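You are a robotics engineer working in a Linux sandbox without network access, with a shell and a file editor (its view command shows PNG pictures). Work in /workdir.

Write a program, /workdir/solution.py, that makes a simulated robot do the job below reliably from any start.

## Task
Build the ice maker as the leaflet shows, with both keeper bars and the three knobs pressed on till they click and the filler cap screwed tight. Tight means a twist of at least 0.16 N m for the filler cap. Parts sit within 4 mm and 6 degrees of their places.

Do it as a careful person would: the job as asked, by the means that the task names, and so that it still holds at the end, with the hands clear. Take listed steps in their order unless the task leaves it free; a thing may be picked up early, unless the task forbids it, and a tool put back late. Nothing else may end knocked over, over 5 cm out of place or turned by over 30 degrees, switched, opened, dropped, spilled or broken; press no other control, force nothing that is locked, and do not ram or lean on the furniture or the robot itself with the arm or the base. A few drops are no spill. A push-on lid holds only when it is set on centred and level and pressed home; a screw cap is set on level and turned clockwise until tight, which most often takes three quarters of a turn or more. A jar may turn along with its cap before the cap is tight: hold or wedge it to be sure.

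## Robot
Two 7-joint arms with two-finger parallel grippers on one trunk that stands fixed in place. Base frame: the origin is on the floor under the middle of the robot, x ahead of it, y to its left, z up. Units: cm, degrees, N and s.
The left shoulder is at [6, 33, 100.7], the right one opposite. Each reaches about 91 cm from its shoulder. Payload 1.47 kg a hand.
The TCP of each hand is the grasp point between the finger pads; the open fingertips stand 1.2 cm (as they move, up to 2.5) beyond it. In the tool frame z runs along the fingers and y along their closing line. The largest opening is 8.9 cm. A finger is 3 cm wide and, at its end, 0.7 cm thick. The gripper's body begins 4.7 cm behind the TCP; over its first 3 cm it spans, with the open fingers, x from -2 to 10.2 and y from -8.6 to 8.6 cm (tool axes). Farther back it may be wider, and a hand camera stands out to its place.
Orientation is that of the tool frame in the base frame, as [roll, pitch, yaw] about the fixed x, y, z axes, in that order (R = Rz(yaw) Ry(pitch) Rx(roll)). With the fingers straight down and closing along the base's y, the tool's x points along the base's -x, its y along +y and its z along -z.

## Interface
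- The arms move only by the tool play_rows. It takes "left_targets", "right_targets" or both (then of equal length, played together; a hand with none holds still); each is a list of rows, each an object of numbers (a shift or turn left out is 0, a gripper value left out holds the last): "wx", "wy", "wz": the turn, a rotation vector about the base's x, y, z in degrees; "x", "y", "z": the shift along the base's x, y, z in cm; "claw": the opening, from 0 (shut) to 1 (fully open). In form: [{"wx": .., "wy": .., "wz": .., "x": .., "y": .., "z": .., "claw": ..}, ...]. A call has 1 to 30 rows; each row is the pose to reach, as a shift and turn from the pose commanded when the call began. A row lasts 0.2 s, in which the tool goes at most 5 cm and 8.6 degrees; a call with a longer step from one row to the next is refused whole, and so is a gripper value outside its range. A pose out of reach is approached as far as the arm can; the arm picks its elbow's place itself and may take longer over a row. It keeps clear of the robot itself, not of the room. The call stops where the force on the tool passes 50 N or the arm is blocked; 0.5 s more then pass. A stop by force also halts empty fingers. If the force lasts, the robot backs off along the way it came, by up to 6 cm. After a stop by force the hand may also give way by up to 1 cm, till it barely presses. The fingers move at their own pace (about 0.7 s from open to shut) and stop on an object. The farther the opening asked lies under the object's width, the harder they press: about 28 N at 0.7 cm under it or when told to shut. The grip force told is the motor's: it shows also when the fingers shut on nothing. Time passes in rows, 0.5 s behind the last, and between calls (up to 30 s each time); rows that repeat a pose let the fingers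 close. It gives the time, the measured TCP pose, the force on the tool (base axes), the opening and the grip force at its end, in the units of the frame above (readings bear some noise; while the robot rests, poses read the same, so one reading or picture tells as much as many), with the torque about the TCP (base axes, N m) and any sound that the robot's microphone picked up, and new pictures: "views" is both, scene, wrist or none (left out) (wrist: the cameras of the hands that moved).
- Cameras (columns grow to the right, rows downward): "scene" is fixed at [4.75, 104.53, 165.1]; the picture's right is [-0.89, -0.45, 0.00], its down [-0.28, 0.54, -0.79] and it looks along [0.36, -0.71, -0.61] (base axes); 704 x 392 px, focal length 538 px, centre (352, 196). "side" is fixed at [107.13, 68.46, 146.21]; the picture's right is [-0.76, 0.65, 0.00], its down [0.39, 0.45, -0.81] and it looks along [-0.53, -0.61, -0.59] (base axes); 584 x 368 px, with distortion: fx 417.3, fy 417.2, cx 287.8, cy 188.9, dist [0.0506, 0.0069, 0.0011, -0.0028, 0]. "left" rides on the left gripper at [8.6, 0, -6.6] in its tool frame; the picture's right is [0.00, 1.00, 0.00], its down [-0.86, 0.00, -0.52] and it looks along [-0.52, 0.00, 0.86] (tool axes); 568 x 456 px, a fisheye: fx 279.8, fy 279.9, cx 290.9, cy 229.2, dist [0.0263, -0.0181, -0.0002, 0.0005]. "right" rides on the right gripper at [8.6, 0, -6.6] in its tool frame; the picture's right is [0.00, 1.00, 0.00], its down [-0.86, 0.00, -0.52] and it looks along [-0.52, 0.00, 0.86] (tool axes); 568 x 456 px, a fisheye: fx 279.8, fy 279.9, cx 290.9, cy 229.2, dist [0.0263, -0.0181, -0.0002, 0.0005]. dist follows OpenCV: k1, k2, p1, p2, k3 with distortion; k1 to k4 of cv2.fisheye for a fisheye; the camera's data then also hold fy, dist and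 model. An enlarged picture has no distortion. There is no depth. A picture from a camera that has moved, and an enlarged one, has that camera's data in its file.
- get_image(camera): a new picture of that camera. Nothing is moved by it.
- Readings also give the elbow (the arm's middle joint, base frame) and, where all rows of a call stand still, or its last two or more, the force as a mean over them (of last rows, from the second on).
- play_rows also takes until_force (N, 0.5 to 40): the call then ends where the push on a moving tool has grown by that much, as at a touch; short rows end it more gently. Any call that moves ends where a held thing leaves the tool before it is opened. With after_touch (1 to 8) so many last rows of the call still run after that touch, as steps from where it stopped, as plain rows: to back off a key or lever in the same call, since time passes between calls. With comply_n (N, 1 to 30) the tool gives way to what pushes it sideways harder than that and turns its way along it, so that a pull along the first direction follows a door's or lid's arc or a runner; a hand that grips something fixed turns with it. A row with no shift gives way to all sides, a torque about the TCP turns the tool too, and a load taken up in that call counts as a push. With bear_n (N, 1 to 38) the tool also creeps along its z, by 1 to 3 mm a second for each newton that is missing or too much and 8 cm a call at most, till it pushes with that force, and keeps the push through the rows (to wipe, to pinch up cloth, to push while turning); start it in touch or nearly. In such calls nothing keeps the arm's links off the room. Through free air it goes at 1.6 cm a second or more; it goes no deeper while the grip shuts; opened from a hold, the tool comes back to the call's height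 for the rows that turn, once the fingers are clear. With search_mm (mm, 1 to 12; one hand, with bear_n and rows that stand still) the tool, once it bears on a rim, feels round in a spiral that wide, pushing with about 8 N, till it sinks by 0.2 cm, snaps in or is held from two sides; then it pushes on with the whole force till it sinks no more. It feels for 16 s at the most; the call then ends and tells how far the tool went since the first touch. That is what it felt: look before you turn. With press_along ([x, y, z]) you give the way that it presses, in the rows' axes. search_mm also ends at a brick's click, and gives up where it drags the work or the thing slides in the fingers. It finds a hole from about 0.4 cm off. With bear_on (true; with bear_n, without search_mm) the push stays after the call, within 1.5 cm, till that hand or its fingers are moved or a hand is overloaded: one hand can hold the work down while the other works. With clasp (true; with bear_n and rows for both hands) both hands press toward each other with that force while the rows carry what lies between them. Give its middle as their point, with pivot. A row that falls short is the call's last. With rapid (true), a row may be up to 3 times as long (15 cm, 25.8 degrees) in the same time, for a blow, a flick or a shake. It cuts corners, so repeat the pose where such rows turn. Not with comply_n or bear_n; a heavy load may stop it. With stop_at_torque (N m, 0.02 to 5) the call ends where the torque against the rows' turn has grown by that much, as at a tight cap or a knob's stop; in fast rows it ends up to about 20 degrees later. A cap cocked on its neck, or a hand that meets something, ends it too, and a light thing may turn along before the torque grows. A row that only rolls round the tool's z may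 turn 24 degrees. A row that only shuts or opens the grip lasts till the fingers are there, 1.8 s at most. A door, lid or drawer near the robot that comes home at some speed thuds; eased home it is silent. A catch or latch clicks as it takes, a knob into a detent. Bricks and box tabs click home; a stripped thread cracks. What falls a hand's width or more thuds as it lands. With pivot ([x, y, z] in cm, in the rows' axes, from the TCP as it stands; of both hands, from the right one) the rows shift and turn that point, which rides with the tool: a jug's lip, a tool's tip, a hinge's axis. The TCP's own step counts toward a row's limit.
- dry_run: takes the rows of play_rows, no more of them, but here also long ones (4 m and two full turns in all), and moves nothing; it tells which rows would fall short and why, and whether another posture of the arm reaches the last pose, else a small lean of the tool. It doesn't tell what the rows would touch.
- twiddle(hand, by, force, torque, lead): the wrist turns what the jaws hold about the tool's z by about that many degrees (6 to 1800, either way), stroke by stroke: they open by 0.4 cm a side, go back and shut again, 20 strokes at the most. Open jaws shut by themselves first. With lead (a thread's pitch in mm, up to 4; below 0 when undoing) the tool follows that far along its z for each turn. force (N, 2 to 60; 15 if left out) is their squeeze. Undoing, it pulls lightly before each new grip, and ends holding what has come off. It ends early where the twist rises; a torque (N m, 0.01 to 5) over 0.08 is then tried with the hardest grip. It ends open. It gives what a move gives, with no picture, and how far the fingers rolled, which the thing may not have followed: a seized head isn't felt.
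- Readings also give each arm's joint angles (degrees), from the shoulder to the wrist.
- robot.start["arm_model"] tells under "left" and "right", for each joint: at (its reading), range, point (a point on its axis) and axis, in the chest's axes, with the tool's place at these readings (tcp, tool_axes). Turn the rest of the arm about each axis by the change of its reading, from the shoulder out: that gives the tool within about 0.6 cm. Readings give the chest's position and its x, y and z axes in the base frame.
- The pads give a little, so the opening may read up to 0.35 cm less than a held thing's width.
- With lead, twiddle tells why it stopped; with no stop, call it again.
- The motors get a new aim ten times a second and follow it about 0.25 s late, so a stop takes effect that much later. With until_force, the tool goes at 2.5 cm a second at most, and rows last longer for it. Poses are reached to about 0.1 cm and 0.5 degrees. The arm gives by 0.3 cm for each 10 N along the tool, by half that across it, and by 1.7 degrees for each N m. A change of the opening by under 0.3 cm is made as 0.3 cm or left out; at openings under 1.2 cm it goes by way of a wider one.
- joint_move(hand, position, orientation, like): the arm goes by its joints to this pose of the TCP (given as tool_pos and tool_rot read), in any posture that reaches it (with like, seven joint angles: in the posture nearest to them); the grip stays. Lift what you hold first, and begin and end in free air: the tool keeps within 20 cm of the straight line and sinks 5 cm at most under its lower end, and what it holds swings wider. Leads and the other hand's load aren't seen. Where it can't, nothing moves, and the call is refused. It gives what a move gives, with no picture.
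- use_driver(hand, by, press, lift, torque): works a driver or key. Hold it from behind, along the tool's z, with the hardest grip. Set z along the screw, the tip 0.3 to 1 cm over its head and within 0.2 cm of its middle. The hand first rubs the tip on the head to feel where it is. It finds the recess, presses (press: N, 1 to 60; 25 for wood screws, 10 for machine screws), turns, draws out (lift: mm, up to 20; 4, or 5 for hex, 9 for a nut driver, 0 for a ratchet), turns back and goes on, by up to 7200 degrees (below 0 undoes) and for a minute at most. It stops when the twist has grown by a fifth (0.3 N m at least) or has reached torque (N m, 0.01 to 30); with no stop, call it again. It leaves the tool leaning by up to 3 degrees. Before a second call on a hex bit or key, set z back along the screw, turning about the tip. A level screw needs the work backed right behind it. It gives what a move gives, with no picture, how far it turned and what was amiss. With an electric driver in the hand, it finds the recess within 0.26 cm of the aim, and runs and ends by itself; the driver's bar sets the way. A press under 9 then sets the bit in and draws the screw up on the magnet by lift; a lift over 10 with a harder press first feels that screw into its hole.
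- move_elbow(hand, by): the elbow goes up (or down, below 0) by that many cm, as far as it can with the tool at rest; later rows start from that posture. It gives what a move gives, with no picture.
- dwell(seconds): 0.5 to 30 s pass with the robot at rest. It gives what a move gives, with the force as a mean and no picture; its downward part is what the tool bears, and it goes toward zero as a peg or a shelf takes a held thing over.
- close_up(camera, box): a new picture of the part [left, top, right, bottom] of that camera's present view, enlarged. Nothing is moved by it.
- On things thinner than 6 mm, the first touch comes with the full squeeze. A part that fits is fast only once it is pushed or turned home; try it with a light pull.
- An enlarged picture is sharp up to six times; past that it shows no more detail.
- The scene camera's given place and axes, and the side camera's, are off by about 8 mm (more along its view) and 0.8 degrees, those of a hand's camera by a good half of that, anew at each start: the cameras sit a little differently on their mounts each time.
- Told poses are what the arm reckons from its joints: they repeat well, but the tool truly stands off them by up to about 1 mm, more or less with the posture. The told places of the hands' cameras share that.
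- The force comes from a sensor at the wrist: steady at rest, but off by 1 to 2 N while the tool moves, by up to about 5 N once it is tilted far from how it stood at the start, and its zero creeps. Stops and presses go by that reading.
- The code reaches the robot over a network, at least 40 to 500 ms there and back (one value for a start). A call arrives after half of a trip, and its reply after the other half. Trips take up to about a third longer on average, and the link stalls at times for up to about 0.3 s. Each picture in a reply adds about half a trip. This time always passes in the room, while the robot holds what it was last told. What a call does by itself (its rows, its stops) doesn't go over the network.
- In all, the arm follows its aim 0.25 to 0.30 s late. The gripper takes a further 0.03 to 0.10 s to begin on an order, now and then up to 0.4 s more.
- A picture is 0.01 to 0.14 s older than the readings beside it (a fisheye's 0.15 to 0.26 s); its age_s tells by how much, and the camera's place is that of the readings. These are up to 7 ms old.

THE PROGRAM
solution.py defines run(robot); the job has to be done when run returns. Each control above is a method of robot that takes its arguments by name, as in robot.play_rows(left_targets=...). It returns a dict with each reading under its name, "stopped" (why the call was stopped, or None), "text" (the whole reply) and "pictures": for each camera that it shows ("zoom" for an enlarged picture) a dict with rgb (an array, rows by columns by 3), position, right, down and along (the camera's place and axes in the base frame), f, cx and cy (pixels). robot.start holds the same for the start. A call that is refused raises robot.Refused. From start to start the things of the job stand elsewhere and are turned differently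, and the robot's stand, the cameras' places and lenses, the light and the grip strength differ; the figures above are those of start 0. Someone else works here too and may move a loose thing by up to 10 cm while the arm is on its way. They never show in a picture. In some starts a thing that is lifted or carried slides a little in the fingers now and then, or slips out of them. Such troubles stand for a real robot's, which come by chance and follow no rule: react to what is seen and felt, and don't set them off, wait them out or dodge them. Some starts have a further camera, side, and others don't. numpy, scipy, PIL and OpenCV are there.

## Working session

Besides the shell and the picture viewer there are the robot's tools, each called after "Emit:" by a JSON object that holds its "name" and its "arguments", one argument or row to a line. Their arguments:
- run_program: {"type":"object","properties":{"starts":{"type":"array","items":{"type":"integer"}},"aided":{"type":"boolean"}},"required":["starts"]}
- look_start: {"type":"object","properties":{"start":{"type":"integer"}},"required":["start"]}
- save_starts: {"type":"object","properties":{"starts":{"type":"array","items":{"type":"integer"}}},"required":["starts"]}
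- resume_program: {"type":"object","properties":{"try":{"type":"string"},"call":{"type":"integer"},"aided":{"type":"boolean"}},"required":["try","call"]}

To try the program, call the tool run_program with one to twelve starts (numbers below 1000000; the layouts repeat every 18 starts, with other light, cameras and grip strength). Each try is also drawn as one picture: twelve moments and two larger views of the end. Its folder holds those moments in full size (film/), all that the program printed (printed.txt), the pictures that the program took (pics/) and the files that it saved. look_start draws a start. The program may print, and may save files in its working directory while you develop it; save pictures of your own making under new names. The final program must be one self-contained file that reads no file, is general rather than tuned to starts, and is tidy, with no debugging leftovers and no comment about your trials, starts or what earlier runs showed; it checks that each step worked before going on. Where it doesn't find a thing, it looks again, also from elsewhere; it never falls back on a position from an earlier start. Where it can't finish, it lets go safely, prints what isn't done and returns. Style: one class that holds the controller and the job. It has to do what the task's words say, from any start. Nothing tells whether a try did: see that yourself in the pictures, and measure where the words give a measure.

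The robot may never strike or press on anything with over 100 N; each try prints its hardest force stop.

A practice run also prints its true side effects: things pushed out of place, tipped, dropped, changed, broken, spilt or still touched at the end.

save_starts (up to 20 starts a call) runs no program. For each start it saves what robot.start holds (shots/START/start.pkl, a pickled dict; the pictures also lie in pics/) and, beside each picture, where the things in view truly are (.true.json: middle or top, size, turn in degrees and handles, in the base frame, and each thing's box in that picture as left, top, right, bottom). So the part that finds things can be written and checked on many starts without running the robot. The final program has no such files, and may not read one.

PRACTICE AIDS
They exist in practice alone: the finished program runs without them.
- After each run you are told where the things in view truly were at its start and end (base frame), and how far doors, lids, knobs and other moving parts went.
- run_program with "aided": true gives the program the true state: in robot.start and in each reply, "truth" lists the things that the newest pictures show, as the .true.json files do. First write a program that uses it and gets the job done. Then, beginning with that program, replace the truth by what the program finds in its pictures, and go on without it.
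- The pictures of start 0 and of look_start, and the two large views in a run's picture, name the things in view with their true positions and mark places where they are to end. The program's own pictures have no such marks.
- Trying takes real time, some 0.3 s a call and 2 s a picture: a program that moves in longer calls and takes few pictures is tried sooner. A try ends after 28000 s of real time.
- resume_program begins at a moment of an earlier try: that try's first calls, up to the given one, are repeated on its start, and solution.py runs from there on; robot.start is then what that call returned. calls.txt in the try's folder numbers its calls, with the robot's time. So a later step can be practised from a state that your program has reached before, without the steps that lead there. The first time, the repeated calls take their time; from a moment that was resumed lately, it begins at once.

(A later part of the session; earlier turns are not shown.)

Emit:
{"name": "run_program", "arguments": {
  "starts": [130,131,137,138,139,140,141,142,143,144,145,146]
}}

```text
start 130: the program ran to its end; ended at 821 s after 413 calls; force stops 0; side effects: none; picture: runs/030_start130/film.png
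truly, at the start (base frame, cm): ice maker frame middle [64.6, 16.3, 80.0], turned -4.0 degrees; ice drawer middle [51.4, 43.9, 77.0], turned -100.0 degrees; ice tray middle [68.1, -9.2, 76.5], turned -90.0 degrees; ice tray middle [68.1, -18.0, 76.5], turned -90.0 degrees; ice tray middle [68.2, -26.8, 76.5], turned -90.0 degrees; ice maker cover middle [69.1, 40.8, 76.8], turned -100.0 degrees; water strainer middle [46.5, -23.0, 76.3], turned -90.0 degrees; keeper bar middle [56.6, -18.0, 75.4], turned -90.0 degrees; keeper bar middle [52.8, -8.6, 75.4], turned -94.0 degrees; twist knob middle [46.2, -6.2, 76.2], turned -90.0 degrees; twist knob middle [46.2, -11.8, 76.2], turned -90.0 degrees; twist knob middle [46.2, -17.4, 76.2], turned -90.0 degrees; filler cap middle [46.5, -29.4, 76.3], turned -90.0 degrees; ice maker parts board middle [60.0, -18.0, 74.5], turned -90.0 degrees
truly, at the end (base frame, cm): ice maker frame middle [53.4, 14.1, 80.0], turned 1.0 degrees; ice drawer middle [53.2, 13.3, 76.7], turned 1.0 degrees; ice tray middle [60.0, 13.2, 82.3], turned 1.0 degrees; ice tray middle [53.4, 13.0, 82.3], turned 1.0 degrees; ice tray middle [46.8, 12.8, 82.3], turned 1.0 degrees; ice maker cover middle [53.5, 14.0, 86.2], turned -179.0 degrees; water strainer middle [53.5, 13.9, 88.2], turned -60.0 degrees; keeper bar middle [53.5, 7.8, 83.8], turned -178.0 degrees; keeper bar middle [53.2, 20.4, 83.8], turned -179.0 degrees; twist knob middle [60.1, 5.6, 82.4], turned 1.0 degrees; twist knob middle [53.5, 5.4, 82.4], turned 1.0 degrees; twist knob middle [47.0, 5.3, 82.4], turned 1.0 degrees; filler cap middle [53.5, 14.0, 88.8], turned 122.0 degrees; ice maker top board middle [60.3, 42.3, 74.4], turned -100.0 degrees; ice maker parts board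 middle [60.0, -18.0, 74.5], turned -90.0 degrees; lemon curd jar middle [46.5, 78.5, 76.1], turned -90.0 degrees
The ice maker is built.
real 1941 s, cpu 67 s, pictures 51, calls 413, 224 MB

start 131: the program ran to its end; ended at 1271 s after 633 calls; force stops 0; side effects: none; picture: runs/030_start131/film.png
truly, at the start (base frame, cm): ice maker frame middle [58.6, 8.7, 80.0], turned 85.0 degrees; ice drawer middle [46.5, 35.7, 77.0], turned -90.0 degrees; ice tray middle [63.1, -9.2, 76.5], turned -90.0 degrees; ice tray middle [63.1, -18.0, 76.5], turned -90.0 degrees; ice tray middle [63.2, -26.8, 76.5], turned -90.0 degrees; ice maker cover middle [67.5, 33.7, 76.8], turned -90.0 degrees; water strainer middle [41.5, -23.0, 76.3], turned -90.0 degrees; keeper bar middle [51.6, -18.0, 75.4], turned -90.0 degrees; keeper bar middle [48.1, -25.5, 75.4], turned -85.0 degrees; twist knob middle [41.2, -6.2, 76.2], turned -90.0 degrees; twist knob middle [41.2, -11.8, 76.2], turned -90.0 degrees; twist knob middle [41.2, -17.4, 76.2], turned -90.0 degrees; filler cap middle [41.5, -29.4, 76.3], turned -90.0 degrees; ice maker parts board middle [55.0, -18.0, 74.5], turned -90.0 degrees
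truly, at the end (base frame, cm): ice maker frame middle [47.6, 13.0, 80.0], turned 2.0 degrees; ice drawer middle [47.6, 12.1, 76.7], turned 1.0 degrees; ice tray middle [54.2, 12.0, 82.3], turned 2.0 degrees; ice tray middle [47.6, 11.8, 82.3], turned 2.0 degrees; ice tray middle [41.0, 11.6, 82.3], turned 2.0 degrees; ice maker cover middle [47.7, 12.9, 86.2], turned -178.0 degrees; water strainer middle [47.7, 12.8, 88.2], turned -63.0 degrees; keeper bar middle [47.4, 19.3, 83.8], turned -178.0 degrees; keeper bar middle [47.7, 6.7, 83.8], turned -178.0 degrees; twist knob middle [54.4, 4.5, 82.4], turned 2.0 degrees; twist knob middle [47.8, 4.3, 82.4], turned 2.0 degrees; twist knob middle [41.2, 4.0, 82.4], turned -178.0 degrees; filler cap middle [47.7, 12.9, 88.8], turned 131.0 degrees; ice maker parts board middle [55.0, -18.0, 74.5], turned -90.0 degrees; ice maker top board middle [58.6, 33.7, 74.4], turned -90.0 degrees; lemon curd jar middle [41.5, 78.5, 76.1], turned -90.0 degrees
moving the frame: it is not where it was
knob: stopped in row 2 (right hand): the held thing left the tool; the commanded pose is now the measured one
knob: stopped in row 12 (right hand): the held thing left the tool; the commanded pose is now the measured one
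knob: the fingers met something
knob: the fingers met something
The ice maker is built.
real 2695 s, cpu 316 s, pictures 102, calls 633, 238 MB

start 137: the program ran to its end; ended at 928 s after 474 calls; force stops 0; side effects: none; picture: runs/030_start137/film.png
truly, at the start (base frame, cm): ice maker frame middle [71.3, 6.6, 80.0], turned 96.0 degrees; ice drawer middle [53.2, 25.2, 77.0], turned -91.0 degrees; ice tray middle [71.3, -14.1, 76.5], turned -88.0 degrees; ice tray middle [71.6, -22.9, 76.5], turned -88.0 degrees; ice tray middle [71.8, -31.7, 76.5], turned -88.0 degrees; ice maker cover middle [73.9, 35.0, 76.8], turned -90.0 degrees; water strainer middle [50.1, -28.6, 76.3], turned -88.0 degrees; keeper bar middle [60.0, -23.3, 75.4], turned -88.0 degrees; keeper bar middle [55.8, -23.4, 75.4], turned -88.0 degrees; twist knob middle [49.3, -11.8, 76.2], turned -88.0 degrees; twist knob middle [49.5, -17.4, 76.2], turned -88.0 degrees; twist knob middle [49.6, -23.0, 76.2], turned -88.0 degrees; filler cap middle [50.3, -35.0, 76.3], turned -88.0 degrees; ice maker parts board middle [63.4, -23.2, 74.5], turned -88.0 degrees
truly, at the end (base frame, cm): ice maker frame middle [58.8, 5.5, 80.0], turned 1.0 degrees; ice drawer middle [58.7, 4.8, 76.7], turned 0.0 degrees; ice tray middle [65.3, 4.6, 82.3], turned 1.0 degrees; ice tray middle [58.8, 4.5, 82.3], turned 0.0 degrees; ice tray middle [52.2, 4.4, 82.3], turned 0.0 degrees; ice maker cover middle [58.9, 5.5, 86.2], turned -179.0 degrees; water strainer middle [58.9, 5.4, 88.2], turned -56.0 degrees; keeper bar middle [58.7, 11.8, 83.8], turned -179.0 degrees; keeper bar middle [58.9, -0.8, 83.8], turned -180.0 degrees; twist knob middle [52.2, -3.2, 82.4], turned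 0.0 degrees; twist knob middle [65.4, -3.0, 82.4], turned 1.0 degrees; twist knob middle [58.8, -3.1, 82.4], turned 0.0 degrees; filler cap middle [58.9, 5.5, 88.8], turned 130.0 degrees; ice maker parts board middle [63.4, -23.2, 74.5], turned -88.0 degrees; lemon curd jar middle [51.5, 73.5, 76.1], turned -90.0 degrees; ice maker top board middle [65.0, 35.0, 74.4], turned -90.0 degrees
keeper bar: the holes missed the pegs
keeper bar: the holes missed the pegs
The ice maker is built.
real 2024 s, cpu 91 s, pictures 63, calls 474, 226 MB

start 138: the program ran to its end; ended at 749 s after 413 calls; force stops 0; side effects: none; picture: runs/030_start138/film.png
truly, at the start (base frame, cm): ice maker frame middle [49.9, 5.8, 80.0], turned 38.0 degrees; ice drawer middle [37.4, 35.2, 77.0], turned 96.0 degrees; ice tray middle [58.1, -19.2, 76.5], turned -90.0 degrees; ice tray middle [58.2, -28.0, 76.5], turned -90.0 degrees; ice tray middle [58.2, -36.8, 76.5], turned -90.0 degrees; ice maker cover middle [58.5, 29.8, 76.8], turned -5.0 degrees; water strainer middle [36.5, -33.0, 76.3], turned -90.0 degrees; keeper bar middle [46.6, -28.0, 75.4], turned -90.0 degrees; keeper bar middle [41.8, -17.8, 75.4], turned 95.0 degrees; twist knob middle [36.2, -16.2, 76.2], turned -90.0 degrees; twist knob middle [36.2, -21.8, 76.2], turned -90.0 degrees; twist knob middle [36.2, -27.4, 76.2], turned -90.0 degrees; filler cap middle [36.5, -39.4, 76.3], turned -90.0 degrees; ice maker parts board middle [50.0, -28.0, 74.5], turned -90.0 degrees; ice maker leaflet middle [82.7, -6.6, 87.3], turned -80.0 degrees
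truly, at the end (base frame, cm): ice maker frame middle [42.3, 6.3, 80.0], turned 1.0 degrees; ice drawer middle [42.2, 5.5, 76.7], turned 0.0 degrees; ice tray middle [48.9, 5.3, 82.3], turned 1.0 degrees; ice tray middle [42.3, 5.2, 82.3], turned 0.0 degrees; ice tray middle [35.7, 5.2, 82.3], turned 0.0 degrees; ice maker cover middle [42.4, 6.2, 86.2], turned -179.0 degrees; water strainer middle [42.4, 6.1, 88.2], turned -59.0 degrees; keeper bar middle [42.4, 0.0, 83.8], turned -179.0 degrees; keeper bar middle [42.3, 12.6, 83.8], turned 1.0 degrees; twist knob middle [49.0, -2.3, 82.4], turned 1.0 degrees; twist knob middle [42.4, -2.4, 82.4], turned 0.0 degrees; twist knob middle [35.8, -2.4, 82.4], turned 0.0 degrees; filler cap middle [42.4, 6.2, 88.8], turned 159.0 degrees; ice maker parts board middle [50.0, -28.0, 74.5], turned -90.0 degrees; ice maker top board middle [49.1, 34.4, 74.4], turned -93.0 degrees; pepper relish jar middle [44.7, 68.5, 76.1], turned -99.0 degrees
The ice maker is built.
real 1815 s, cpu 62 s, pictures 51, calls 413, 224 MB

start 139: the program ran to its end; ended at 741 s after 414 calls; force stops 0; side effects: none; picture: runs/030_start139/film.png
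truly, at the start (base frame, cm): ice maker frame middle [47.2, 5.3, 80.0], turned -154.0 degrees; ice drawer middle [38.6, 40.3, 77.0], turned -109.0 degrees; ice tray middle [58.1, -14.2, 76.5], turned -90.0 degrees; ice tray middle [58.1, -23.0, 76.5], turned -90.0 degrees; ice tray middle [58.1, -31.8, 76.5], turned -90.0 degrees; ice maker cover middle [60.4, 31.8, 76.8], turned -93.0 degrees; water strainer middle [36.5, -28.0, 76.3], turned -90.0 degrees; keeper bar middle [46.6, -23.0, 75.4], turned -90.0 degrees; keeper bar middle [41.8, -29.8, 75.4], turned 86.0 degrees; twist knob middle [36.2, -11.2, 76.2], turned -90.0 degrees; twist knob middle [36.2, -16.8, 76.2], turned -90.0 degrees; twist knob middle [36.2, -22.4, 76.2], turned -90.0 degrees; filler cap middle [36.5, -34.4, 76.3], turned -90.0 degrees; ice maker parts board middle [50.0, -23.0, 74.5], turned -90.0 degrees; ice maker leaflet middle [84.3, 1.5, 87.3], turned -79.0 degrees
truly, at the end (base frame, cm): ice maker frame middle [43.2, 5.0, 80.0], turned 0.0 degrees; ice drawer middle [43.3, 4.2, 76.7], turned 0.0 degrees; ice tray middle [49.7, 3.9, 82.3], turned 0.0 degrees; ice tray middle [43.1, 3.9, 82.3], turned 0.0 degrees; ice tray middle [36.5, 3.9, 82.3], turned 0.0 degrees; ice maker cover middle [43.3, 4.9, 86.2], turned 180.0 degrees; water strainer middle [43.3, 5.0, 88.2], turned -61.0 degrees; keeper bar middle [43.2, 11.3, 83.8], turned 180.0 degrees; keeper bar middle [43.1, -1.3, 83.8], turned 0.0 degrees; twist knob middle [49.7, -3.7, 82.4], turned 0.0 degrees; twist knob middle [43.1, -3.7, 82.4], turned 0.0 degrees; twist knob middle [36.5, -3.7, 82.4], turned 0.0 degrees; filler cap middle [43.3, 4.9, 88.8], turned 129.0 degrees; ice maker parts board middle [50.0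, -23.0, 74.5], turned -90.0 degrees; ice maker top board middle [51.5, 32.3, 74.4], turned -93.0 degrees; pepper relish jar middle [44.7, 73.5, 76.1], turned -99.0 degrees
The ice maker is built.
real 1746 s, cpu 63 s, pictures 51, calls 414, 224 MB

start 140: the program ran to its end; ended at 987 s after 489 calls; force stops 0; side effects: none; picture: runs/030_start140/film.png
truly, at the start (base frame, cm): ice maker frame middle [54.1, 10.7, 80.0], turned -101.0 degrees; ice drawer middle [37.1, 49.2, 77.0], turned -111.0 degrees; ice tray middle [61.0, -8.8, 76.5], turned -90.0 degrees; ice tray middle [61.0, -17.6, 76.5], turned -90.0 degrees; ice tray middle [61.0, -26.4, 76.5], turned -90.0 degrees; ice maker cover middle [60.8, 40.9, 76.8], turned -91.0 degrees; water strainer middle [39.4, -22.6, 76.3], turned -90.0 degrees; keeper bar middle [49.5, -17.6, 75.4], turned -90.0 degrees; keeper bar middle [45.3, -17.6, 75.4], turned -90.0 degrees; twist knob middle [39.1, -5.8, 76.2], turned -90.0 degrees; twist knob middle [39.1, -11.4, 76.2], turned -90.0 degrees; twist knob middle [39.1, -17.0, 76.2], turned -90.0 degrees; filler cap middle [35.5, -29.7, 76.1], turned 71.0 degrees; ice maker parts board middle [52.9, -17.6, 74.5], turned -90.0 degrees; ice maker top board middle [51.9, 41.0, 74.4], turned -91.0 degrees; ice maker leaflet middle [84.1, 11.6, 87.3], turned -88.0 degrees
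truly, at the end (base frame, cm): ice maker frame middle [42.3, 10.1, 80.0], turned 2.0 degrees; ice drawer middle [42.3, 9.2, 76.7], turned 1.0 degrees; ice tray middle [48.8, 9.2, 82.3], turned 2.0 degrees; ice tray middle [42.3, 9.1, 82.3], turned 1.0 degrees; ice tray middle [35.7, 8.9, 82.3], turned 1.0 degrees; ice maker cover middle [42.4, 10.0, 86.2], turned -178.0 degrees; water strainer middle [42.3, 10.0, 88.2], turned -58.0 degrees; keeper bar middle [42.4, 3.8, 83.8], turned -178.0 degrees; keeper bar middle [42.1, 16.4, 83.8], turned -178.0 degrees; twist knob middle [49.1, 1.6, 82.4], turned 2.0 degrees; twist knob middle [42.4, 1.5, 82.4], turned 1.0 degrees; twist knob middle [35.9, 1.3, 82.4], turned 1.0 degrees; filler cap middle [42.4, 10.0, 88.8], turned -71.0 degrees; ice maker top board middle [51.9, 41.0, 74.4], turned -91.0 degrees; ice maker parts board middle [52.9, -17.6, 74.5], turned -90.0 degrees; pepper relish jar middle [44.7, 78.5, 76.1], turned -99.0 degrees
tray: stopped in row 5 (right hand): the held thing left the tool; the commanded pose is now the measured one
knob: stopped in row 9 (right hand): the held thing left the tool; the commanded pose is now the measured one
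The ice maker is built.
real 2247 s, cpu 159 s, pictures 68, calls 489, 226 MB

start 141: the program ran to its end; ended at 391 s after 181 calls; force stops 0; side effects: none; picture: runs/030_start141/film.png
truly, at the start (base frame, cm): ice maker frame middle [56.2, 13.3, 80.0], turned 90.0 degrees; ice drawer middle [37.2, 46.1, 77.0], turned 82.0 degrees; ice tray middle [58.0, -8.7, 76.5], turned -87.0 degrees; ice tray middle [58.5, -17.5, 76.5], turned -87.0 degrees; ice tray middle [58.9, -26.3, 76.5], turned -87.0 degrees; ice maker cover middle [61.9, 39.1, 76.7], turned 83.0 degrees; water strainer middle [37.1, -23.7, 76.3], turned -87.0 degrees; keeper bar middle [47.0, -18.1, 75.4], turned -87.0 degrees; keeper bar middle [41.6, -11.4, 75.4], turned 92.0 degrees; twist knob middle [35.9, -6.9, 76.2], turned -87.0 degrees; twist knob middle [36.2, -12.5, 76.2], turned -87.0 degrees; twist knob middle [36.5, -18.1, 76.2], turned -87.0 degrees; filler cap middle [37.5, -30.1, 76.3], turned -87.0 degrees; ice maker parts board middle [50.3, -18.0, 74.5], turned -87.0 degrees; ice maker leaflet middle [81.9, 2.2, 87.3], turned -89.0 degrees
truly, at the end (base frame, cm): ice maker frame middle [66.3, 15.0, 80.0], turned -90.0 degrees; ice drawer middle [65.6, 15.0, 76.7], turned -90.0 degrees; ice tray middle [58.0, -8.7, 76.5], turned -87.0 degrees; ice tray middle [58.5, -17.5, 76.5], turned -87.0 degrees; ice tray middle [58.9, -26.3, 76.5], turned -87.0 degrees; ice maker cover middle [61.9, 39.1, 76.7], turned 83.0 degrees; water strainer middle [37.1, -23.7, 76.3], turned -87.0 degrees; keeper bar middle [47.0, -18.1, 75.4], turned -87.0 degrees; keeper bar middle [41.6, -11.4, 75.4], turned 92.0 degrees; twist knob middle [35.9,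 -6.9, 76.2], turned -87.0 degrees; twist knob middle [36.2, -12.5, 76.2], turned -87.0 degrees; twist knob middle [36.5, -18.1, 76.2], turned -87.0 degrees; filler cap middle [37.5, -30.1, 76.3], turned -87.0 degrees; ice maker top board middle [50.0, 42.6, 74.4], turned -95.0 degrees; ice maker parts board middle [50.3, -18.0, 74.5], turned -87.0 degrees; pepper relish jar middle [44.7, 78.5, 76.1], turned -99.0 degrees
moving the frame: it is not where it was
drawer: it is not in the frame
Stopped: no room for the frame
Not done: tray, keeper bar, knob, cover, strainer, filler cap, screwing the cap tight
real 837 s, cpu 78 s, pictures 32, calls 181, 230 MB

start 142: the program ran to its end; ended at 832 s after 434 calls; force stops 0; side effects: none; picture: runs/030_start142/film.png
truly, at the start (base frame, cm): ice maker frame middle [54.2, 5.6, 80.0], turned -130.0 degrees; ice drawer middle [42.2, 33.0, 77.0], turned -89.0 degrees; ice tray middle [58.1, -14.2, 76.5], turned -90.0 degrees; ice tray middle [58.1, -23.0, 76.5], turned -90.0 degrees; ice tray middle [58.1, -31.8, 76.5], turned -90.0 degrees; ice maker cover middle [60.1, 33.3, 76.8], turned -89.0 degrees; water strainer middle [36.5, -28.0, 76.3], turned -90.0 degrees; keeper bar middle [46.6, -23.0, 75.4], turned -90.0 degrees; keeper bar middle [42.4, -23.0, 75.4], turned -90.0 degrees; twist knob middle [36.2, -11.2, 76.2], turned -90.0 degrees; twist knob middle [36.2, -16.8, 76.2], turned -90.0 degrees; twist knob middle [36.2, -22.4, 76.2], turned -90.0 degrees; filler cap middle [36.5, -34.4, 76.3], turned -90.0 degrees; ice maker parts board middle [50.0, -23.0, 74.5], turned -90.0 degrees
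truly, at the end (base frame, cm): ice maker frame middle [43.7, 4.8, 80.0], turned 0.0 degrees; ice drawer middle [43.6, 3.9, 76.7], turned 0.0 degrees; ice tray middle [50.2, 3.7, 82.3], turned 0.0 degrees; ice tray middle [43.7, 3.6, 82.3], turned 0.0 degrees; ice tray middle [37.1, 3.6, 82.3], turned 0.0 degrees; ice maker cover middle [43.7, 4.7, 86.2], turned -180.0 degrees; water strainer middle [43.8, 4.6, 88.2], turned -59.0 degrees; keeper bar middle [43.6, 11.1, 83.8], turned -180.0 degrees; keeper bar middle [43.7, -1.5, 83.8], turned -180.0 degrees; twist knob middle [50.3, -3.9, 82.4], turned 0.0 degrees; twist knob middle [43.7, -3.9, 82.4], turned 0.0 degrees; twist knob middle [37.1, -4.0, 82.4], turned 0.0 degrees; filler cap middle [43.7, 4.7, 88.8], turned 125.0 degrees; ice maker parts board middle [50.0, -23.0, 74.5], turned -90.0 degrees; ice maker top board middle [51.2, 33.2, 74.4], turned -89.0 degrees; pepper relish jar middle [44.7, 73.5, 76.1], turned -99.0 degrees
cover: stopped in row 12 (left hand): the held thing left the tool; the commanded pose is now the measured one
The ice maker is built.
real 1945 s, cpu 78 s, pictures 56, calls 434, 225 MB

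start 143: the program ran to its end; ended at 782 s after 423 calls; force stops 0; side effects: none; picture: runs/030_start143/film.png
truly, at the start (base frame, cm): ice maker frame middle [58.7, 6.3, 80.0], turned -19.0 degrees; ice drawer middle [52.5, 38.8, 77.0], turned -104.0 degrees; ice tray middle [68.1, -14.2, 76.5], turned -90.0 degrees; ice tray middle [68.1, -23.0, 76.5], turned -90.0 degrees; ice tray middle [68.1, -31.8, 76.5], turned -90.0 degrees; ice maker cover middle [69.9, 34.4, 76.8], turned -104.0 degrees; water strainer middle [46.5, -28.0, 76.3], turned -90.0 degrees; keeper bar middle [56.6, -23.0, 75.4], turned -90.0 degrees; keeper bar middle [52.4, -23.0, 75.4], turned -90.0 degrees; twist knob middle [46.2, -11.2, 76.2], turned -90.0 degrees; twist knob middle [46.2, -16.8, 76.2], turned -90.0 degrees; twist knob middle [46.2, -22.4, 76.2], turned -90.0 degrees; filler cap middle [46.5, -34.4, 76.3], turned -90.0 degrees; ice maker parts board middle [60.0, -23.0, 74.5], turned -90.0 degrees; ice maker top board middle [61.2, 36.6, 74.4], turned -104.0 degrees
truly, at the end (base frame, cm): ice maker frame middle [52.8, 5.6, 80.0], turned 0.0 degrees; ice drawer middle [52.8, 4.7, 76.7], turned 0.0 degrees; ice tray middle [59.3, 4.5, 82.3], turned 0.0 degrees; ice tray middle [52.8, 4.5, 82.3], turned 0.0 degrees; ice tray middle [46.2, 4.5, 82.3], turned 0.0 degrees; ice maker cover middle [52.9, 5.5, 86.2], turned -180.0 degrees; water strainer middle [52.9, 5.5, 88.2], turned -62.0 degrees; keeper bar middle [52.8, 11.9, 83.8], turned -180.0 degrees; keeper bar middle [52.8, -0.7, 83.8], turned 180.0 degrees; twist knob middle [59.4, -3.1, 82.4], turned 0.0 degrees; twist knob middle [52.8, -3.1, 82.4], turned 0.0 degrees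; twist knob middle [46.2, -3.1, 82.4], turned 0.0 degrees; filler cap middle [52.9, 5.5, 88.8], turned 129.0 degrees; ice maker parts board middle [60.0, -23.0, 74.5], turned -90.0 degrees; ice maker top board middle [61.2, 36.6, 74.4], turned -104.0 degrees; lemon curd jar middle [46.5, 73.5, 76.1], turned -90.0 degrees
keeper bar: the holes missed the pegs
The ice maker is built.
real 1816 s, cpu 62 s, pictures 52, calls 423, 224 MB

start 144: the program ran to its end; ended at 852 s after 412 calls; force stops 0; side effects: none; picture: runs/030_start144/film.png
truly, at the start (base frame, cm): ice maker frame middle [63.7, 5.3, 80.0], turned -37.0 degrees; ice drawer middle [58.4, 41.4, 77.0], turned -98.0 degrees; ice tray middle [73.1, -14.2, 76.5], turned -90.0 degrees; ice tray middle [73.1, -23.0, 76.5], turned -90.0 degrees; ice tray middle [73.1, -31.8, 76.5], turned -90.0 degrees; ice maker cover middle [73.5, 32.4, 76.8], turned -99.0 degrees; water strainer middle [47.2, -27.4, 75.9], turned -172.0 degrees; keeper bar middle [61.6, -23.0, 75.4], turned -90.0 degrees; keeper bar middle [57.4, -23.0, 75.4], turned -90.0 degrees; twist knob middle [51.2, -11.2, 76.2], turned -90.0 degrees; twist knob middle [51.2, -16.8, 76.2], turned -90.0 degrees; twist knob middle [51.2, -22.4, 76.2], turned -90.0 degrees; filler cap middle [47.7, -35.5, 76.1], turned 9.0 degrees; ice maker parts board middle [65.0, -23.0, 74.5], turned -90.0 degrees
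truly, at the end (base frame, cm): ice maker frame middle [58.6, 4.5, 80.0], turned 0.0 degrees; ice drawer middle [58.4, 3.7, 76.7], turned 0.0 degrees; ice tray middle [65.1, 3.5, 82.3], turned 0.0 degrees; ice tray middle [58.6, 3.4, 82.3], turned 0.0 degrees; ice tray middle [52.0, 3.3, 82.3], turned 0.0 degrees; ice maker cover middle [58.7, 4.4, 86.2], turned -180.0 degrees; water strainer middle [58.7, 4.4, 88.2], turned -143.0 degrees; keeper bar middle [58.5, 10.8, 83.8], turned -179.0 degrees; keeper bar middle [58.6, -1.8, 83.8], turned -180.0 degrees; twist knob middle [65.2, -4.1, 82.4], turned 0.0 degrees; twist knob middle [58.6, -4.2, 82.4], turned 0.0 degrees; twist knob middle [52.0, -4.2, 82.4], turned 0.0 degrees; filler cap middle [58.7, 4.4, 88.8], turned -132.0 degrees; ice maker parts board middle [65.0, -23.0, 74.5], turned -90.0 degrees; lemon curd jar middle [51.5, 73.5, 76.1], turned -90.0 degrees; ice maker top board middle [64.7, 33.7, 74.4], turned -99.0 degrees
The ice maker is built.
real 1845 s, cpu 62 s, pictures 51, calls 412, 223 MB

start 145: the program ran to its end; ended at 751 s after 424 calls; force stops 0; side effects: none; picture: runs/030_start145/film.png
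truly, at the start (base frame, cm): ice maker frame middle [51.2, 10.7, 80.0], turned -25.0 degrees; ice drawer middle [41.3, 43.6, 77.0], turned 98.0 degrees; ice tray middle [58.1, -9.2, 76.5], turned -90.0 degrees; ice tray middle [58.1, -18.0, 76.5], turned -90.0 degrees; ice tray middle [58.1, -26.8, 76.5], turned -90.0 degrees; ice maker cover middle [59.6, 35.6, 76.8], turned -95.0 degrees; water strainer middle [36.5, -23.0, 76.3], turned -90.0 degrees; keeper bar middle [46.6, -18.0, 75.4], turned -90.0 degrees; keeper bar middle [42.4, -18.0, 75.4], turned -90.0 degrees; twist knob middle [36.2, -6.2, 76.2], turned -90.0 degrees; twist knob middle [36.2, -11.8, 76.2], turned -90.0 degrees; twist knob middle [36.2, -17.4, 76.2], turned -90.0 degrees; filler cap middle [35.0, -29.8, 76.3], turned -170.0 degrees; ice maker parts board middle [50.0, -18.0, 74.5], turned -90.0 degrees; ice maker leaflet middle [83.5, 14.9, 87.3], turned -95.0 degrees; ice maker top board middle [50.7, 36.3, 74.4], turned -95.0 degrees
truly, at the end (base frame, cm): ice maker frame middle [43.2, 9.4, 80.0], turned 0.0 degrees; ice drawer middle [43.3, 8.7, 76.7], turned 0.0 degrees; ice tray middle [49.8, 8.3, 82.3], turned 0.0 degrees; ice tray middle [43.2, 8.4, 82.3], turned 0.0 degrees; ice tray middle [36.6, 8.4, 82.3], turned -1.0 degrees; ice maker cover middle [43.3, 9.3, 86.2], turned 180.0 degrees; water strainer middle [43.3, 9.3, 88.2], turned -61.0 degrees; keeper bar middle [43.3, 15.7, 83.8], turned 180.0 degrees; keeper bar middle [43.2, 3.1, 83.8], turned 180.0 degrees; twist knob middle [49.7, 0.7, 82.4], turned 0.0 degrees; twist knob middle [43.1, 0.8, 82.4], turned 0.0 degrees; twist knob middle [36.6, 0.8, 82.4], turned -1.0 degrees; filler cap middle [43.3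, 9.3, 88.8], turned 48.0 degrees; ice maker parts board middle [50.0, -18.0, 74.5], turned -90.0 degrees; ice maker top board middle [50.7, 36.3, 74.4], turned -95.0 degrees; pepper relish jar middle [44.7, 78.5, 76.1], turned -99.0 degrees
The ice maker is built.
real 1755 s, cpu 71 s, pictures 53, calls 424, 223 MB

start 146: the program ran to its end; ended at 823 s after 436 calls; force stops 0; side effects: none; picture: runs/030_start146/film.png
truly, at the start (base frame, cm): ice maker frame middle [65.1, 5.6, 80.0], turned -12.0 degrees; ice drawer middle [53.5, 36.0, 77.0], turned -91.0 degrees; ice tray middle [73.1, -13.7, 76.5], turned -89.0 degrees; ice tray middle [73.2, -22.5, 76.5], turned -89.0 degrees; ice tray middle [73.4, -31.3, 76.5], turned -89.0 degrees; ice maker cover middle [73.6, 31.8, 76.8], turned 94.0 degrees; water strainer middle [51.7, -27.8, 76.3], turned -89.0 degrees; keeper bar middle [61.7, -22.7, 75.4], turned -89.0 degrees; keeper bar middle [57.5, -22.7, 75.4], turned -89.0 degrees; twist knob middle [51.2, -11.0, 76.2], turned -89.0 degrees; twist knob middle [51.2, -16.6, 76.2], turned -89.0 degrees; twist knob middle [51.3, -22.2, 76.2], turned -89.0 degrees; filler cap middle [48.5, -35.5, 76.1], turned 174.0 degrees; ice maker parts board middle [65.1, -22.6, 74.5], turned -89.0 degrees
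truly, at the end (base frame, cm): ice maker frame middle [58.8, 5.4, 80.0], turned 1.0 degrees; ice drawer middle [58.6, 4.6, 76.7], turned 1.0 degrees; ice tray middle [65.3, 4.5, 82.3], turned 1.0 degrees; ice tray middle [58.8, 4.3, 82.3], turned 1.0 degrees; ice tray middle [52.2, 4.2, 82.3], turned 1.0 degrees; ice maker cover middle [58.8, 5.3, 86.2], turned 1.0 degrees; water strainer middle [58.9, 5.4, 88.2], turned -59.0 degrees; keeper bar middle [58.6, 11.7, 83.8], turned -179.0 degrees; keeper bar middle [58.9, -0.9, 83.8], turned -179.0 degrees; twist knob middle [52.3, -3.4, 82.4], turned 1.0 degrees; twist knob middle [65.5, -3.1, 82.4], turned 1.0 degrees; twist knob middle [58.9, -3.2, 82.4], turned 1.0 degrees; filler cap middle [58.8, 5.3, 88.8], turned 34.0 degrees; ice maker top board middle [62.5, 35.8, 74.4], turned -91.0 degrees; ice maker parts board middle [65.1, -22.6, 74.5], turned -89.0 degrees; lemon curd jar middle [51.5, 73.5, 76.1], turned -90.0 degrees
The ice maker is built.
real 1861 s, cpu 78 s, pictures 56, calls 436, 224 MB
```

```bash
cd /workdir; grep -v '^   c' runs/030_start141/log.txt | grep -v '^    fit' | cut -c1-200 | head -70; python -c "
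import cv2;m=cv2.imread('runs/030_start141/map.png');cv2.imwrite('t.png',cv2.resize(m,None,fx=3,fy=3,interpolation=0))"
```

```text
> survey
  spot#1 [('frame', [56.3, 14.0, 74.9], 90, 1.12)]
  faces_right True
  spot#1 [('drawer', [48.1, -7.8, 75.0], 92, 0.87)]
  spot#2 [('drawer', [57.2, -9.3, 74.0], 3, 0.99)]
  spot#3 [('drawer', [36.6, 46.9, 75.8], 82, 1.24)]
  spot#3 [('cover', [61.9, 39.9, 75.6], 83, 1.32)]
  edge 28.5 wood -0.16117029 frame [56.34, 13.95, 74.0] 89.6841952183187
> lift_frame_to [55.0, 11.0, 74.0, -90]
> examine frame [56.3, 14.0, 74.0, 90] [55.0, 11.0, 74.0, -90]
    REJECTED    fit#4 frame at [55.71, 13.77, 74.21] [0.1, -0.5, 88.6] moved [-0.63, -0.18, 0.21] [0.4, -0.3, -1.1] a0.37 n629 t0.50 kNone s0.48
    REJECTED    fit#5 frame at [56.4, 13.91, 74.35] [0.0, -0.1, 85.9] moved [0.07, -0.04, 0.35] [0.1, -0.0, -3.7] a0.23 n767 t0.47 kNone s0.36
moving the frame: it is not where it was
> recover 
> find_frame 
> lift_frame_to [55.0, 11.0, 74.0, -90]
> examine frame [63.7, 10.5, 74.0, 91] [55.0, 11.0, 74.0, -90]
  LOWER rest 0.83 rel [0.02, 0.03, 0.83]
> calibrate  
  cal cost 6.4
  cal cost 3.3
  CAL left [0.5, 0.04, 0.987] [0.307, 0.284, 0.004] frame [55.061, 11.436, 73.951] -90.21
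  faces_right True
> bring drawer [0.0, 0.0, 0.5, 0]
> examine drawer [36.6, 46.9, 75.8, 82] [39.7, 11.5, 75.4, -90]
> aim [0.0, 0.0, 0.5, 0]
  HELD [-0.07, -7.16, 3.43] [-179.2, 0.1, -0.2]
> push_drawer_home 
drawer: it is not in the frame
> recover 
> find_frame 
> survey
  spot#16 [('frame', [58.9, 11.4, 73.9], 89, 1.17)]
  faces_right True
  spot#16 [('drawer', [45.7, 11.4, 74.2], -90, 1.33), ('drawer', [48.7, -8.3, 76.5], 92, 1.03)]
  spot#17 [('drawer', [45.9, 11.0, 74.8], -90, 1.23), ('drawer', [55.5, -10.1, 76.8], 3, 0.98)]
  spot#18 [('drawer', [46.5, 12.4, 76.5], -90, 1.31), ('drawer', [60.7, 38.4, 77.0], -97, 0.59)]
  spot#18 [('cover', [61.9, 39.2, 74.7], 83, 1.28), ('cover', [61.3, 16.9, 74.3], 84, 0.94)]
  edge 29.0 wood -0.15552947 frame [58.94, 11.45, 73.95] 89.39092216879055
> lift_frame_to [63.0, 15.0, 74.0, -90]
> examine frame [58.9, 11.4, 74.0, 89] [63.0, 15.0, 74.0, -90]
  LOWER rest 0.03 rel [-0.05, -0.03, 0.03]
> calibrate  
  cal cost 2.0
  cal cost 1.7
  CAL left [0.486, 0.037, 0.984] [0.254, 0.309, -0.265] frame [63.175, 15.075, 73.953] -89.57
  faces_right False
> lift_frame_to [63.0, 15.0, 74.0, -90]
> examine frame [63.2, 15.1, 74.0, 90] [63.0, 15.0, 74.0, -90]
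  LOWER rest 0.05 rel [0.02, 0.06, 0.05]
> calibrate  
  cal cost 1.3
  cal cost 1.2
  CAL left [0.499, 0.067, 0.99] [0.313, 0.302, 0.09] frame [63.094, 14.9, 73.962] -89.94
  faces_right True
> bring drawer [0.0, 0.0, 0.5, 0]
> examine drawer [45.7, 11.4, 74.2, -90] [47.7, 14.9, 75.4, -90]
> aim [0.0, 0.0, 0.5, 0]
  HELD [-0.17, -7.16, 3.37] [-179.1, -0.1, -0.6]
> push_drawer_home 
Stopped: no room for the frame
Not done: tray, keeper bar, knob, cover, strainer, filler cap, screwing the cap tight
real 837 s, cpu 78 s, pictures 32, calls 181, 230 MB
```

View /workdir/t.png

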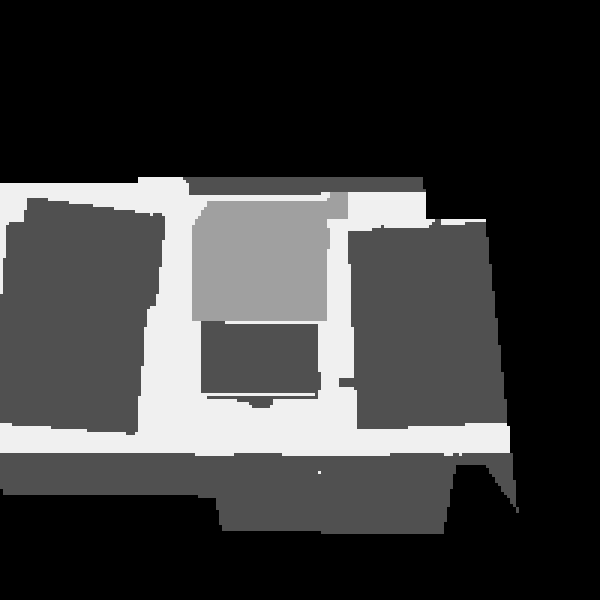

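View /workdir/runs/030_start141/film.png

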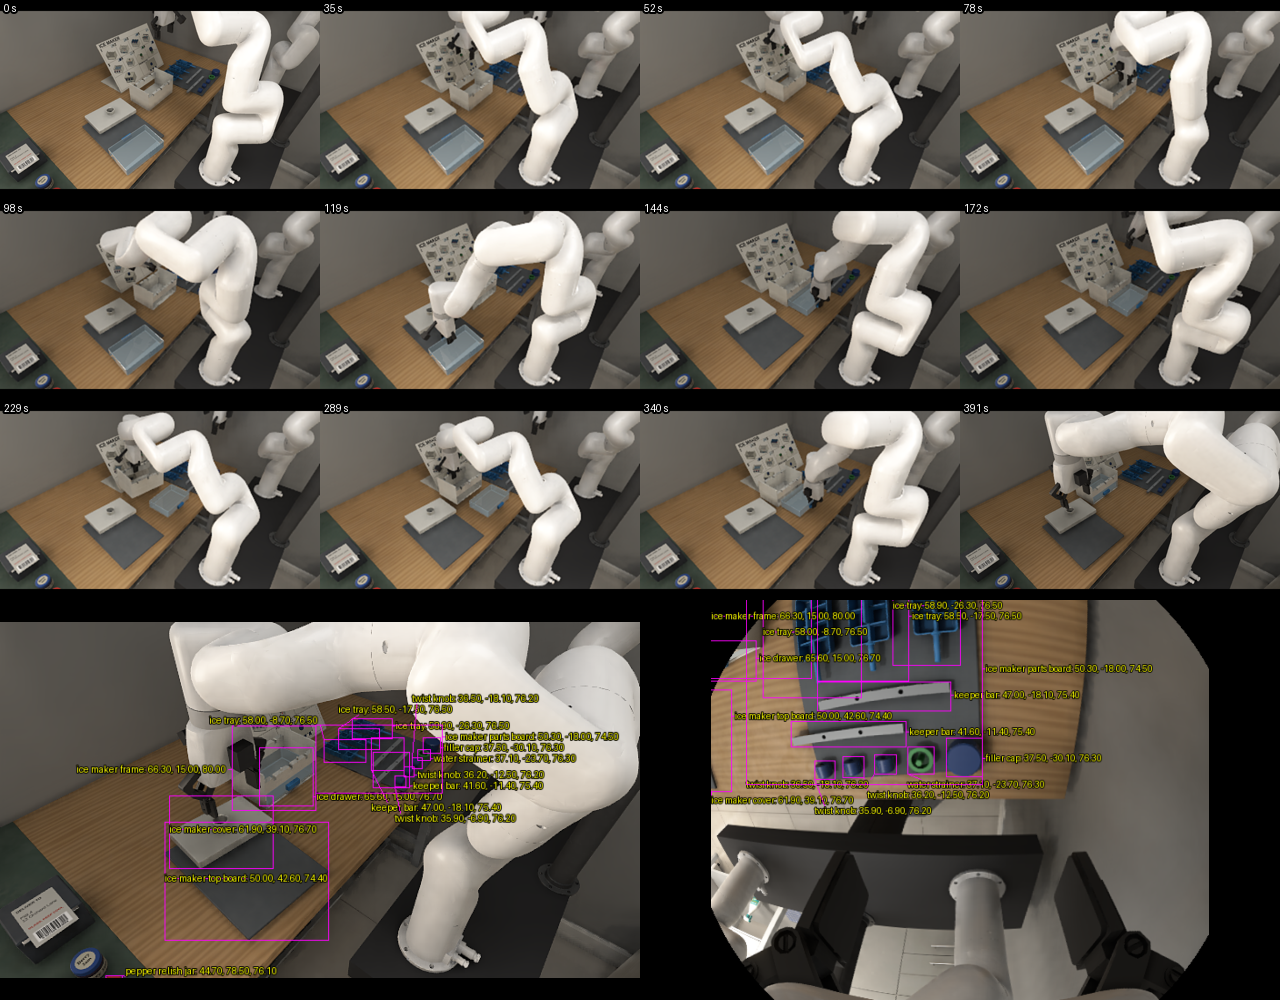

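```bash
cd /workdir && awk '/> bring drawer/{f=1} /> survey/&&f{exit} f' runs/030_start141/log.txt | cut -c1-250 | head -60
```

```text
> bring drawer [0.0, 0.0, 0.5, 0]
> examine drawer [36.6, 46.9, 75.8, 82] [39.7, 11.5, 75.4, -90]
   c53 play_ l [50.4, 9.3, 97.99] [-179.9, -0.1, -160.1] F[0.0, 0.0, 0.1] T[-0.01, 0.02, 0.0] w8.87 q[-33, 13, 67, 107, -13, 67, -122] e[33, 128] t107  
   c54 joint l [43.34, 42.91, 97.98] [-179.8, -0.4, 82.0] F[0.0, 0.1, -0.2] T[-0.02, 0.01, 0.0] w8.87 q[27, -21, -37, 131, -14, 66, 79] e[38, 129] t112  
   c55 play_ l [43.24, 42.95, 86.44] [-179.9, 0.0, 81.9] F[-0.2, 0.2, 0.1] T[-0.04, -0.02, 0.0] w4.00 q[27, -9, -42, 142, -9, 44, 73] e[36, 130] t114  
    fit#12 drawer at [36.6, 46.14, 74.73] [-0.1, -0.0, 82.0] moved [-0.04, -0.79, -1.11] [-0.3, -0.3, 0.2] a0.82 n688 t1.00 k1.0 s1.19
   c57 play_ l [43.74, 45.17, 83.28] [-179.8, 0.0, 81.9] F[0.0, 0.0, 0.1] T[0.0, 0.0, 0.0] w4.00 q[27, -1, -45, 142, -1, 38, 65] e[34, 130] t116  
   c58 play_ l [43.65, 45.14, 78.37] [179.5, 0.0, 81.8] F[-0.1, 0.1, 0.0] T[-0.02, -0.01, 0.0] w4.00 q[25, 8, -42, 144, 12, 29, 54] e[32, 129] t119 {'until_force': 5} 
   c59 play_ l [43.64, 45.14, 78.35] [179.6, 0.0, 81.8] F[0.0, 0.2, 0.0] T[0.0, 0.04, -0.06] w1.68 q[25, 8, -42, 144, 12, 29, 54] e[32, 129] t121  
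   c60 play_ l [30.58, 12.52, 91.58] [179.9, 0.2, -71.4] F[0.3, 0.1, -1.3] T[-0.04, 0.13, 0.0] w1.68 q[72, -30, -30, 150, -17, 58, -16] e[44, 128] t128  
   c61 play_ l [32.52, 11.52, 91.54] [179.5, -0.2, -89.9] F[-0.2, 0.4, -1.2] T[-0.07, 0.06, 0.0] w1.68 q[78, -26, -37, 146, -18, 57, -35] e[42, 128] t130  
> aim [0.0, 0.0, 0.5, 0]
   c62 play_ l [32.5, 11.6, 78.97] [179.7, -0.1, -90.9] F[0.0, -0.1, -1.0] T[0.02, 0.09, 0.01] w1.68 q[83, -4, -45, 155, -6, 28, -47] e[32, 130] t136 {'until_force': 6} 
    fit#13 drawer at [39.64, 11.55, 75.5] [0.4, -0.3, -90.8] moved [0.03, 0.06, 0.14] [0.1, -0.4, -0.2] a0.69 n239 t0.55 k0.74 s0.88
    fit#13 drawer at [39.6, 11.55, 75.55] [0.5, 0.3, -90.6] moved [-0.02, 0.05, 0.19] [0.5, -0.1, 0.0] a0.69 n226 t0.56 k0.63 s0.88
    fit#13 drawer at [39.64, 11.56, 75.51] [0.3, -0.3, -90.8] moved [0.02, 0.06, 0.15] [0.1, -0.4, -0.2] a0.72 n238 t0.55 k0.79 s0.93
  HELD [-0.07, -7.16, 3.43] [-179.2, 0.1, -0.2]
   c64 play_ l [33.61, 11.41, 78.22] [179.5, -0.2, -90.1] F[-0.2, 0.2, -1.0] T[-0.04, 0.07, -0.01] w1.68 q[83, 0, -45, 153, 0, 27, -52] e[29, 130] t138  
   c65 play_ l [33.52, 11.47, 78.27] [179.1, 0.3, -90.1] F[0.3, 0.0, -1.3] T[-0.01, 0.13, 0.0] w1.68 q[83, 0, -45, 152, 0, 28, -52] e[29, 130] t139  
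   c66 play_ l [33.52, 11.45, 78.26] [179.4, -0.4, -90.6] F[0.1, 0.3, -1.2] T[-0.05, 0.1, -0.01] w1.68 q[83, 0, -45, 153, 0, 27, -53] e[30, 130] t141  
   c67 play_ l [38.57, 11.45, 78.19] [179.6, -0.1, -90.2] F[0.4, 0.3, 0.7] T[0.08, -0.18, 0.01] w1.68 q[82, 9, -47, 144, 14, 29, -67] e[25, 129] t144 {'until_force': 5} 
   c68 play_ l [38.48, 11.41, 77.98] [180.0, -0.2, -90.1] F[0.2, 0.2, -0.7] T[-0.06, 0.09, 0.01] w1.68 q[82, 9, -47, 145, 15, 28, -67] e[25, 128] t145 {'until_force': 3} ["stopped in row 4 (left hand): the force on the tool changed by as much as was 
   c69 play_ l [38.48, 11.41, 77.99] [180.0, -0.2, -90.1] F[0.1, 0.2, 0.1] T[-0.04, 0.03, 0.0] w4.00 q[82, 9, -47, 145, 15, 28, -67] e[25, 128] t146  
   c70 play_ l [38.59, 11.47, 83.06] [180.0, -0.2, -90.1] F[-0.1, 0.1, 0.0] T[-0.04, 0.01, 0.0] w4.05 q[85, -2, -51, 144, -3, 37, -54] e[31, 130] t148  
> push_drawer_home 
   c71 play_ l [38.49, 11.48, 97.91] [-179.9, -0.3, -90.1] F[0.2, -0.1, 0.2] T[0.01, 0.03, 0.0] w4.00 q[81, -22, -42, 130, -16, 66, -43] e[40, 129] t150  
   c72 joint l [37.37, 11.54, 98.01] [-180.0, -34.9, -0.3] F[0.0, 0.1, -0.9] T[-0.01, -0.08, -0.03] w4.05 q[62, -36, -16, 154, -50, 46, 78] e[45, 127] t153  
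   c73 play_ l [37.32, 11.53, 90.15] [180.0, -35.1, -0.2] F[-0.1, -0.2, -0.6] T[0.02, -0.08, 0.0] w8.84 q[57, -25, -17, 159, -64, 32, 92] e[40, 129] t154  
    fit#14 asm at [58.94, 11.45, 73.99] [0.0, -0.0, -90.6] moved [3.88, 0.01, 0.03] [0.0, -0.0, -0.4] a0.89 n798 t1.00 kNone s1.12
    fit#14 drawer at [58.93, 11.4, 74.53] [0.6, -0.6, -89.2] moved [-0.01, -0.04, 0.07] [-0.0, -0.7, 1.4] a0.44 n362 t0.00 k0.42 s0.46
    fit#14 drawer at [58.55, 11.49, 74.64] [0.1, 0.4, -90.2] moved [1.61, 0.02, 0.26] [0.3, 0.6, 0.4] a0.55 n491 t0.00 k0.08 s0.49
    fit#14 drawer at [55.24, 11.32, 74.39] [0.2, 0.1, -90.4] moved [0.3, -0.17, 0.08] [0.2, 0.7, 0.2] a0.36 n614 t0.00 k0.0 s0.34
    fit#14 drawer at [52.13, 11.35, 74.43] [1.4, -1.8, -90.2] moved [-0.81, -0.17, 0.18] [-0.2, -0.8, 0.5] a0.33 n563 t0.00 k0.0 s0.28
    fit#14 drawer at [50.2, 11.35, 74.36] [1.6, -1.9, -90.1] moved [-0.74, -0.18, 0.17] [-0.2, -0.6, 0.5] a0.35 n507 t0.00 k0.0 s0.30
    fit#14 drawer at [45.89, 11.36, 74.21] [0.4, -0.8, -90.0] moved [-3.05, -0.2, 0.1] [-0.3, 1.2, 0.6] a0.86 n658 t1.00 k0.26 s1.03
    fit#14 drawer at [45.71, 11.36, 74.19] [2.2, -2.3, -90.1] moved [-1.22, -0.22, 0.13] [-0.0, -0.4, 0.5] a0.96 n718 t1.00 k1.0 s1.30
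    fit#14 drawer at [45.72, 11.36, 74.19] [2.3, -2.4, -90.1] moved [0.78, -0.24, 0.2] [-0.1, -0.1, 0.5] a0.96 n717 t1.00 k1.0 s1.32
drawer: it is not in the frame
> recover 
   c75 play_ l [37.32, 11.52, 90.18] [179.9, -35.1, -0.2] F[-0.1, 0.0, -0.8] T[0.0, -0.09, -0.01] w8.84 q[57, -25, -17, 159, -64, 32, 92] e[40, 129] t157  
> find_frame 
   c76 play_ l [37.34, 11.48, 97.97] [179.9, -35.0, -0.2] F[0.0, -0.2, -0.8] T[0.03, -0.07, -0.01] w8.84 q[62, -36, -16, 154, -51, 46, 78] e[45, 127] t159  
   c77 joint l [53.14, 11.44, 97.97] [179.9, -20.0, -0.2] F[0.0, 0.0, -0.4] T[0.0, -0.02, -0.01] w8.84 q[-70, 14, 102, 122, -33, 47, 50] e[37, 129] t162  
   c78 play_ l [53.02, 11.46, 96.81] [179.9, -20.1, 0.4] F[-0.1, 0.0, -0.5] T[-0.01, -0.04, -0.01] w8.84 q[-69, 13, 100, 124, -33, 44, 50] e[36, 129] t164  
```

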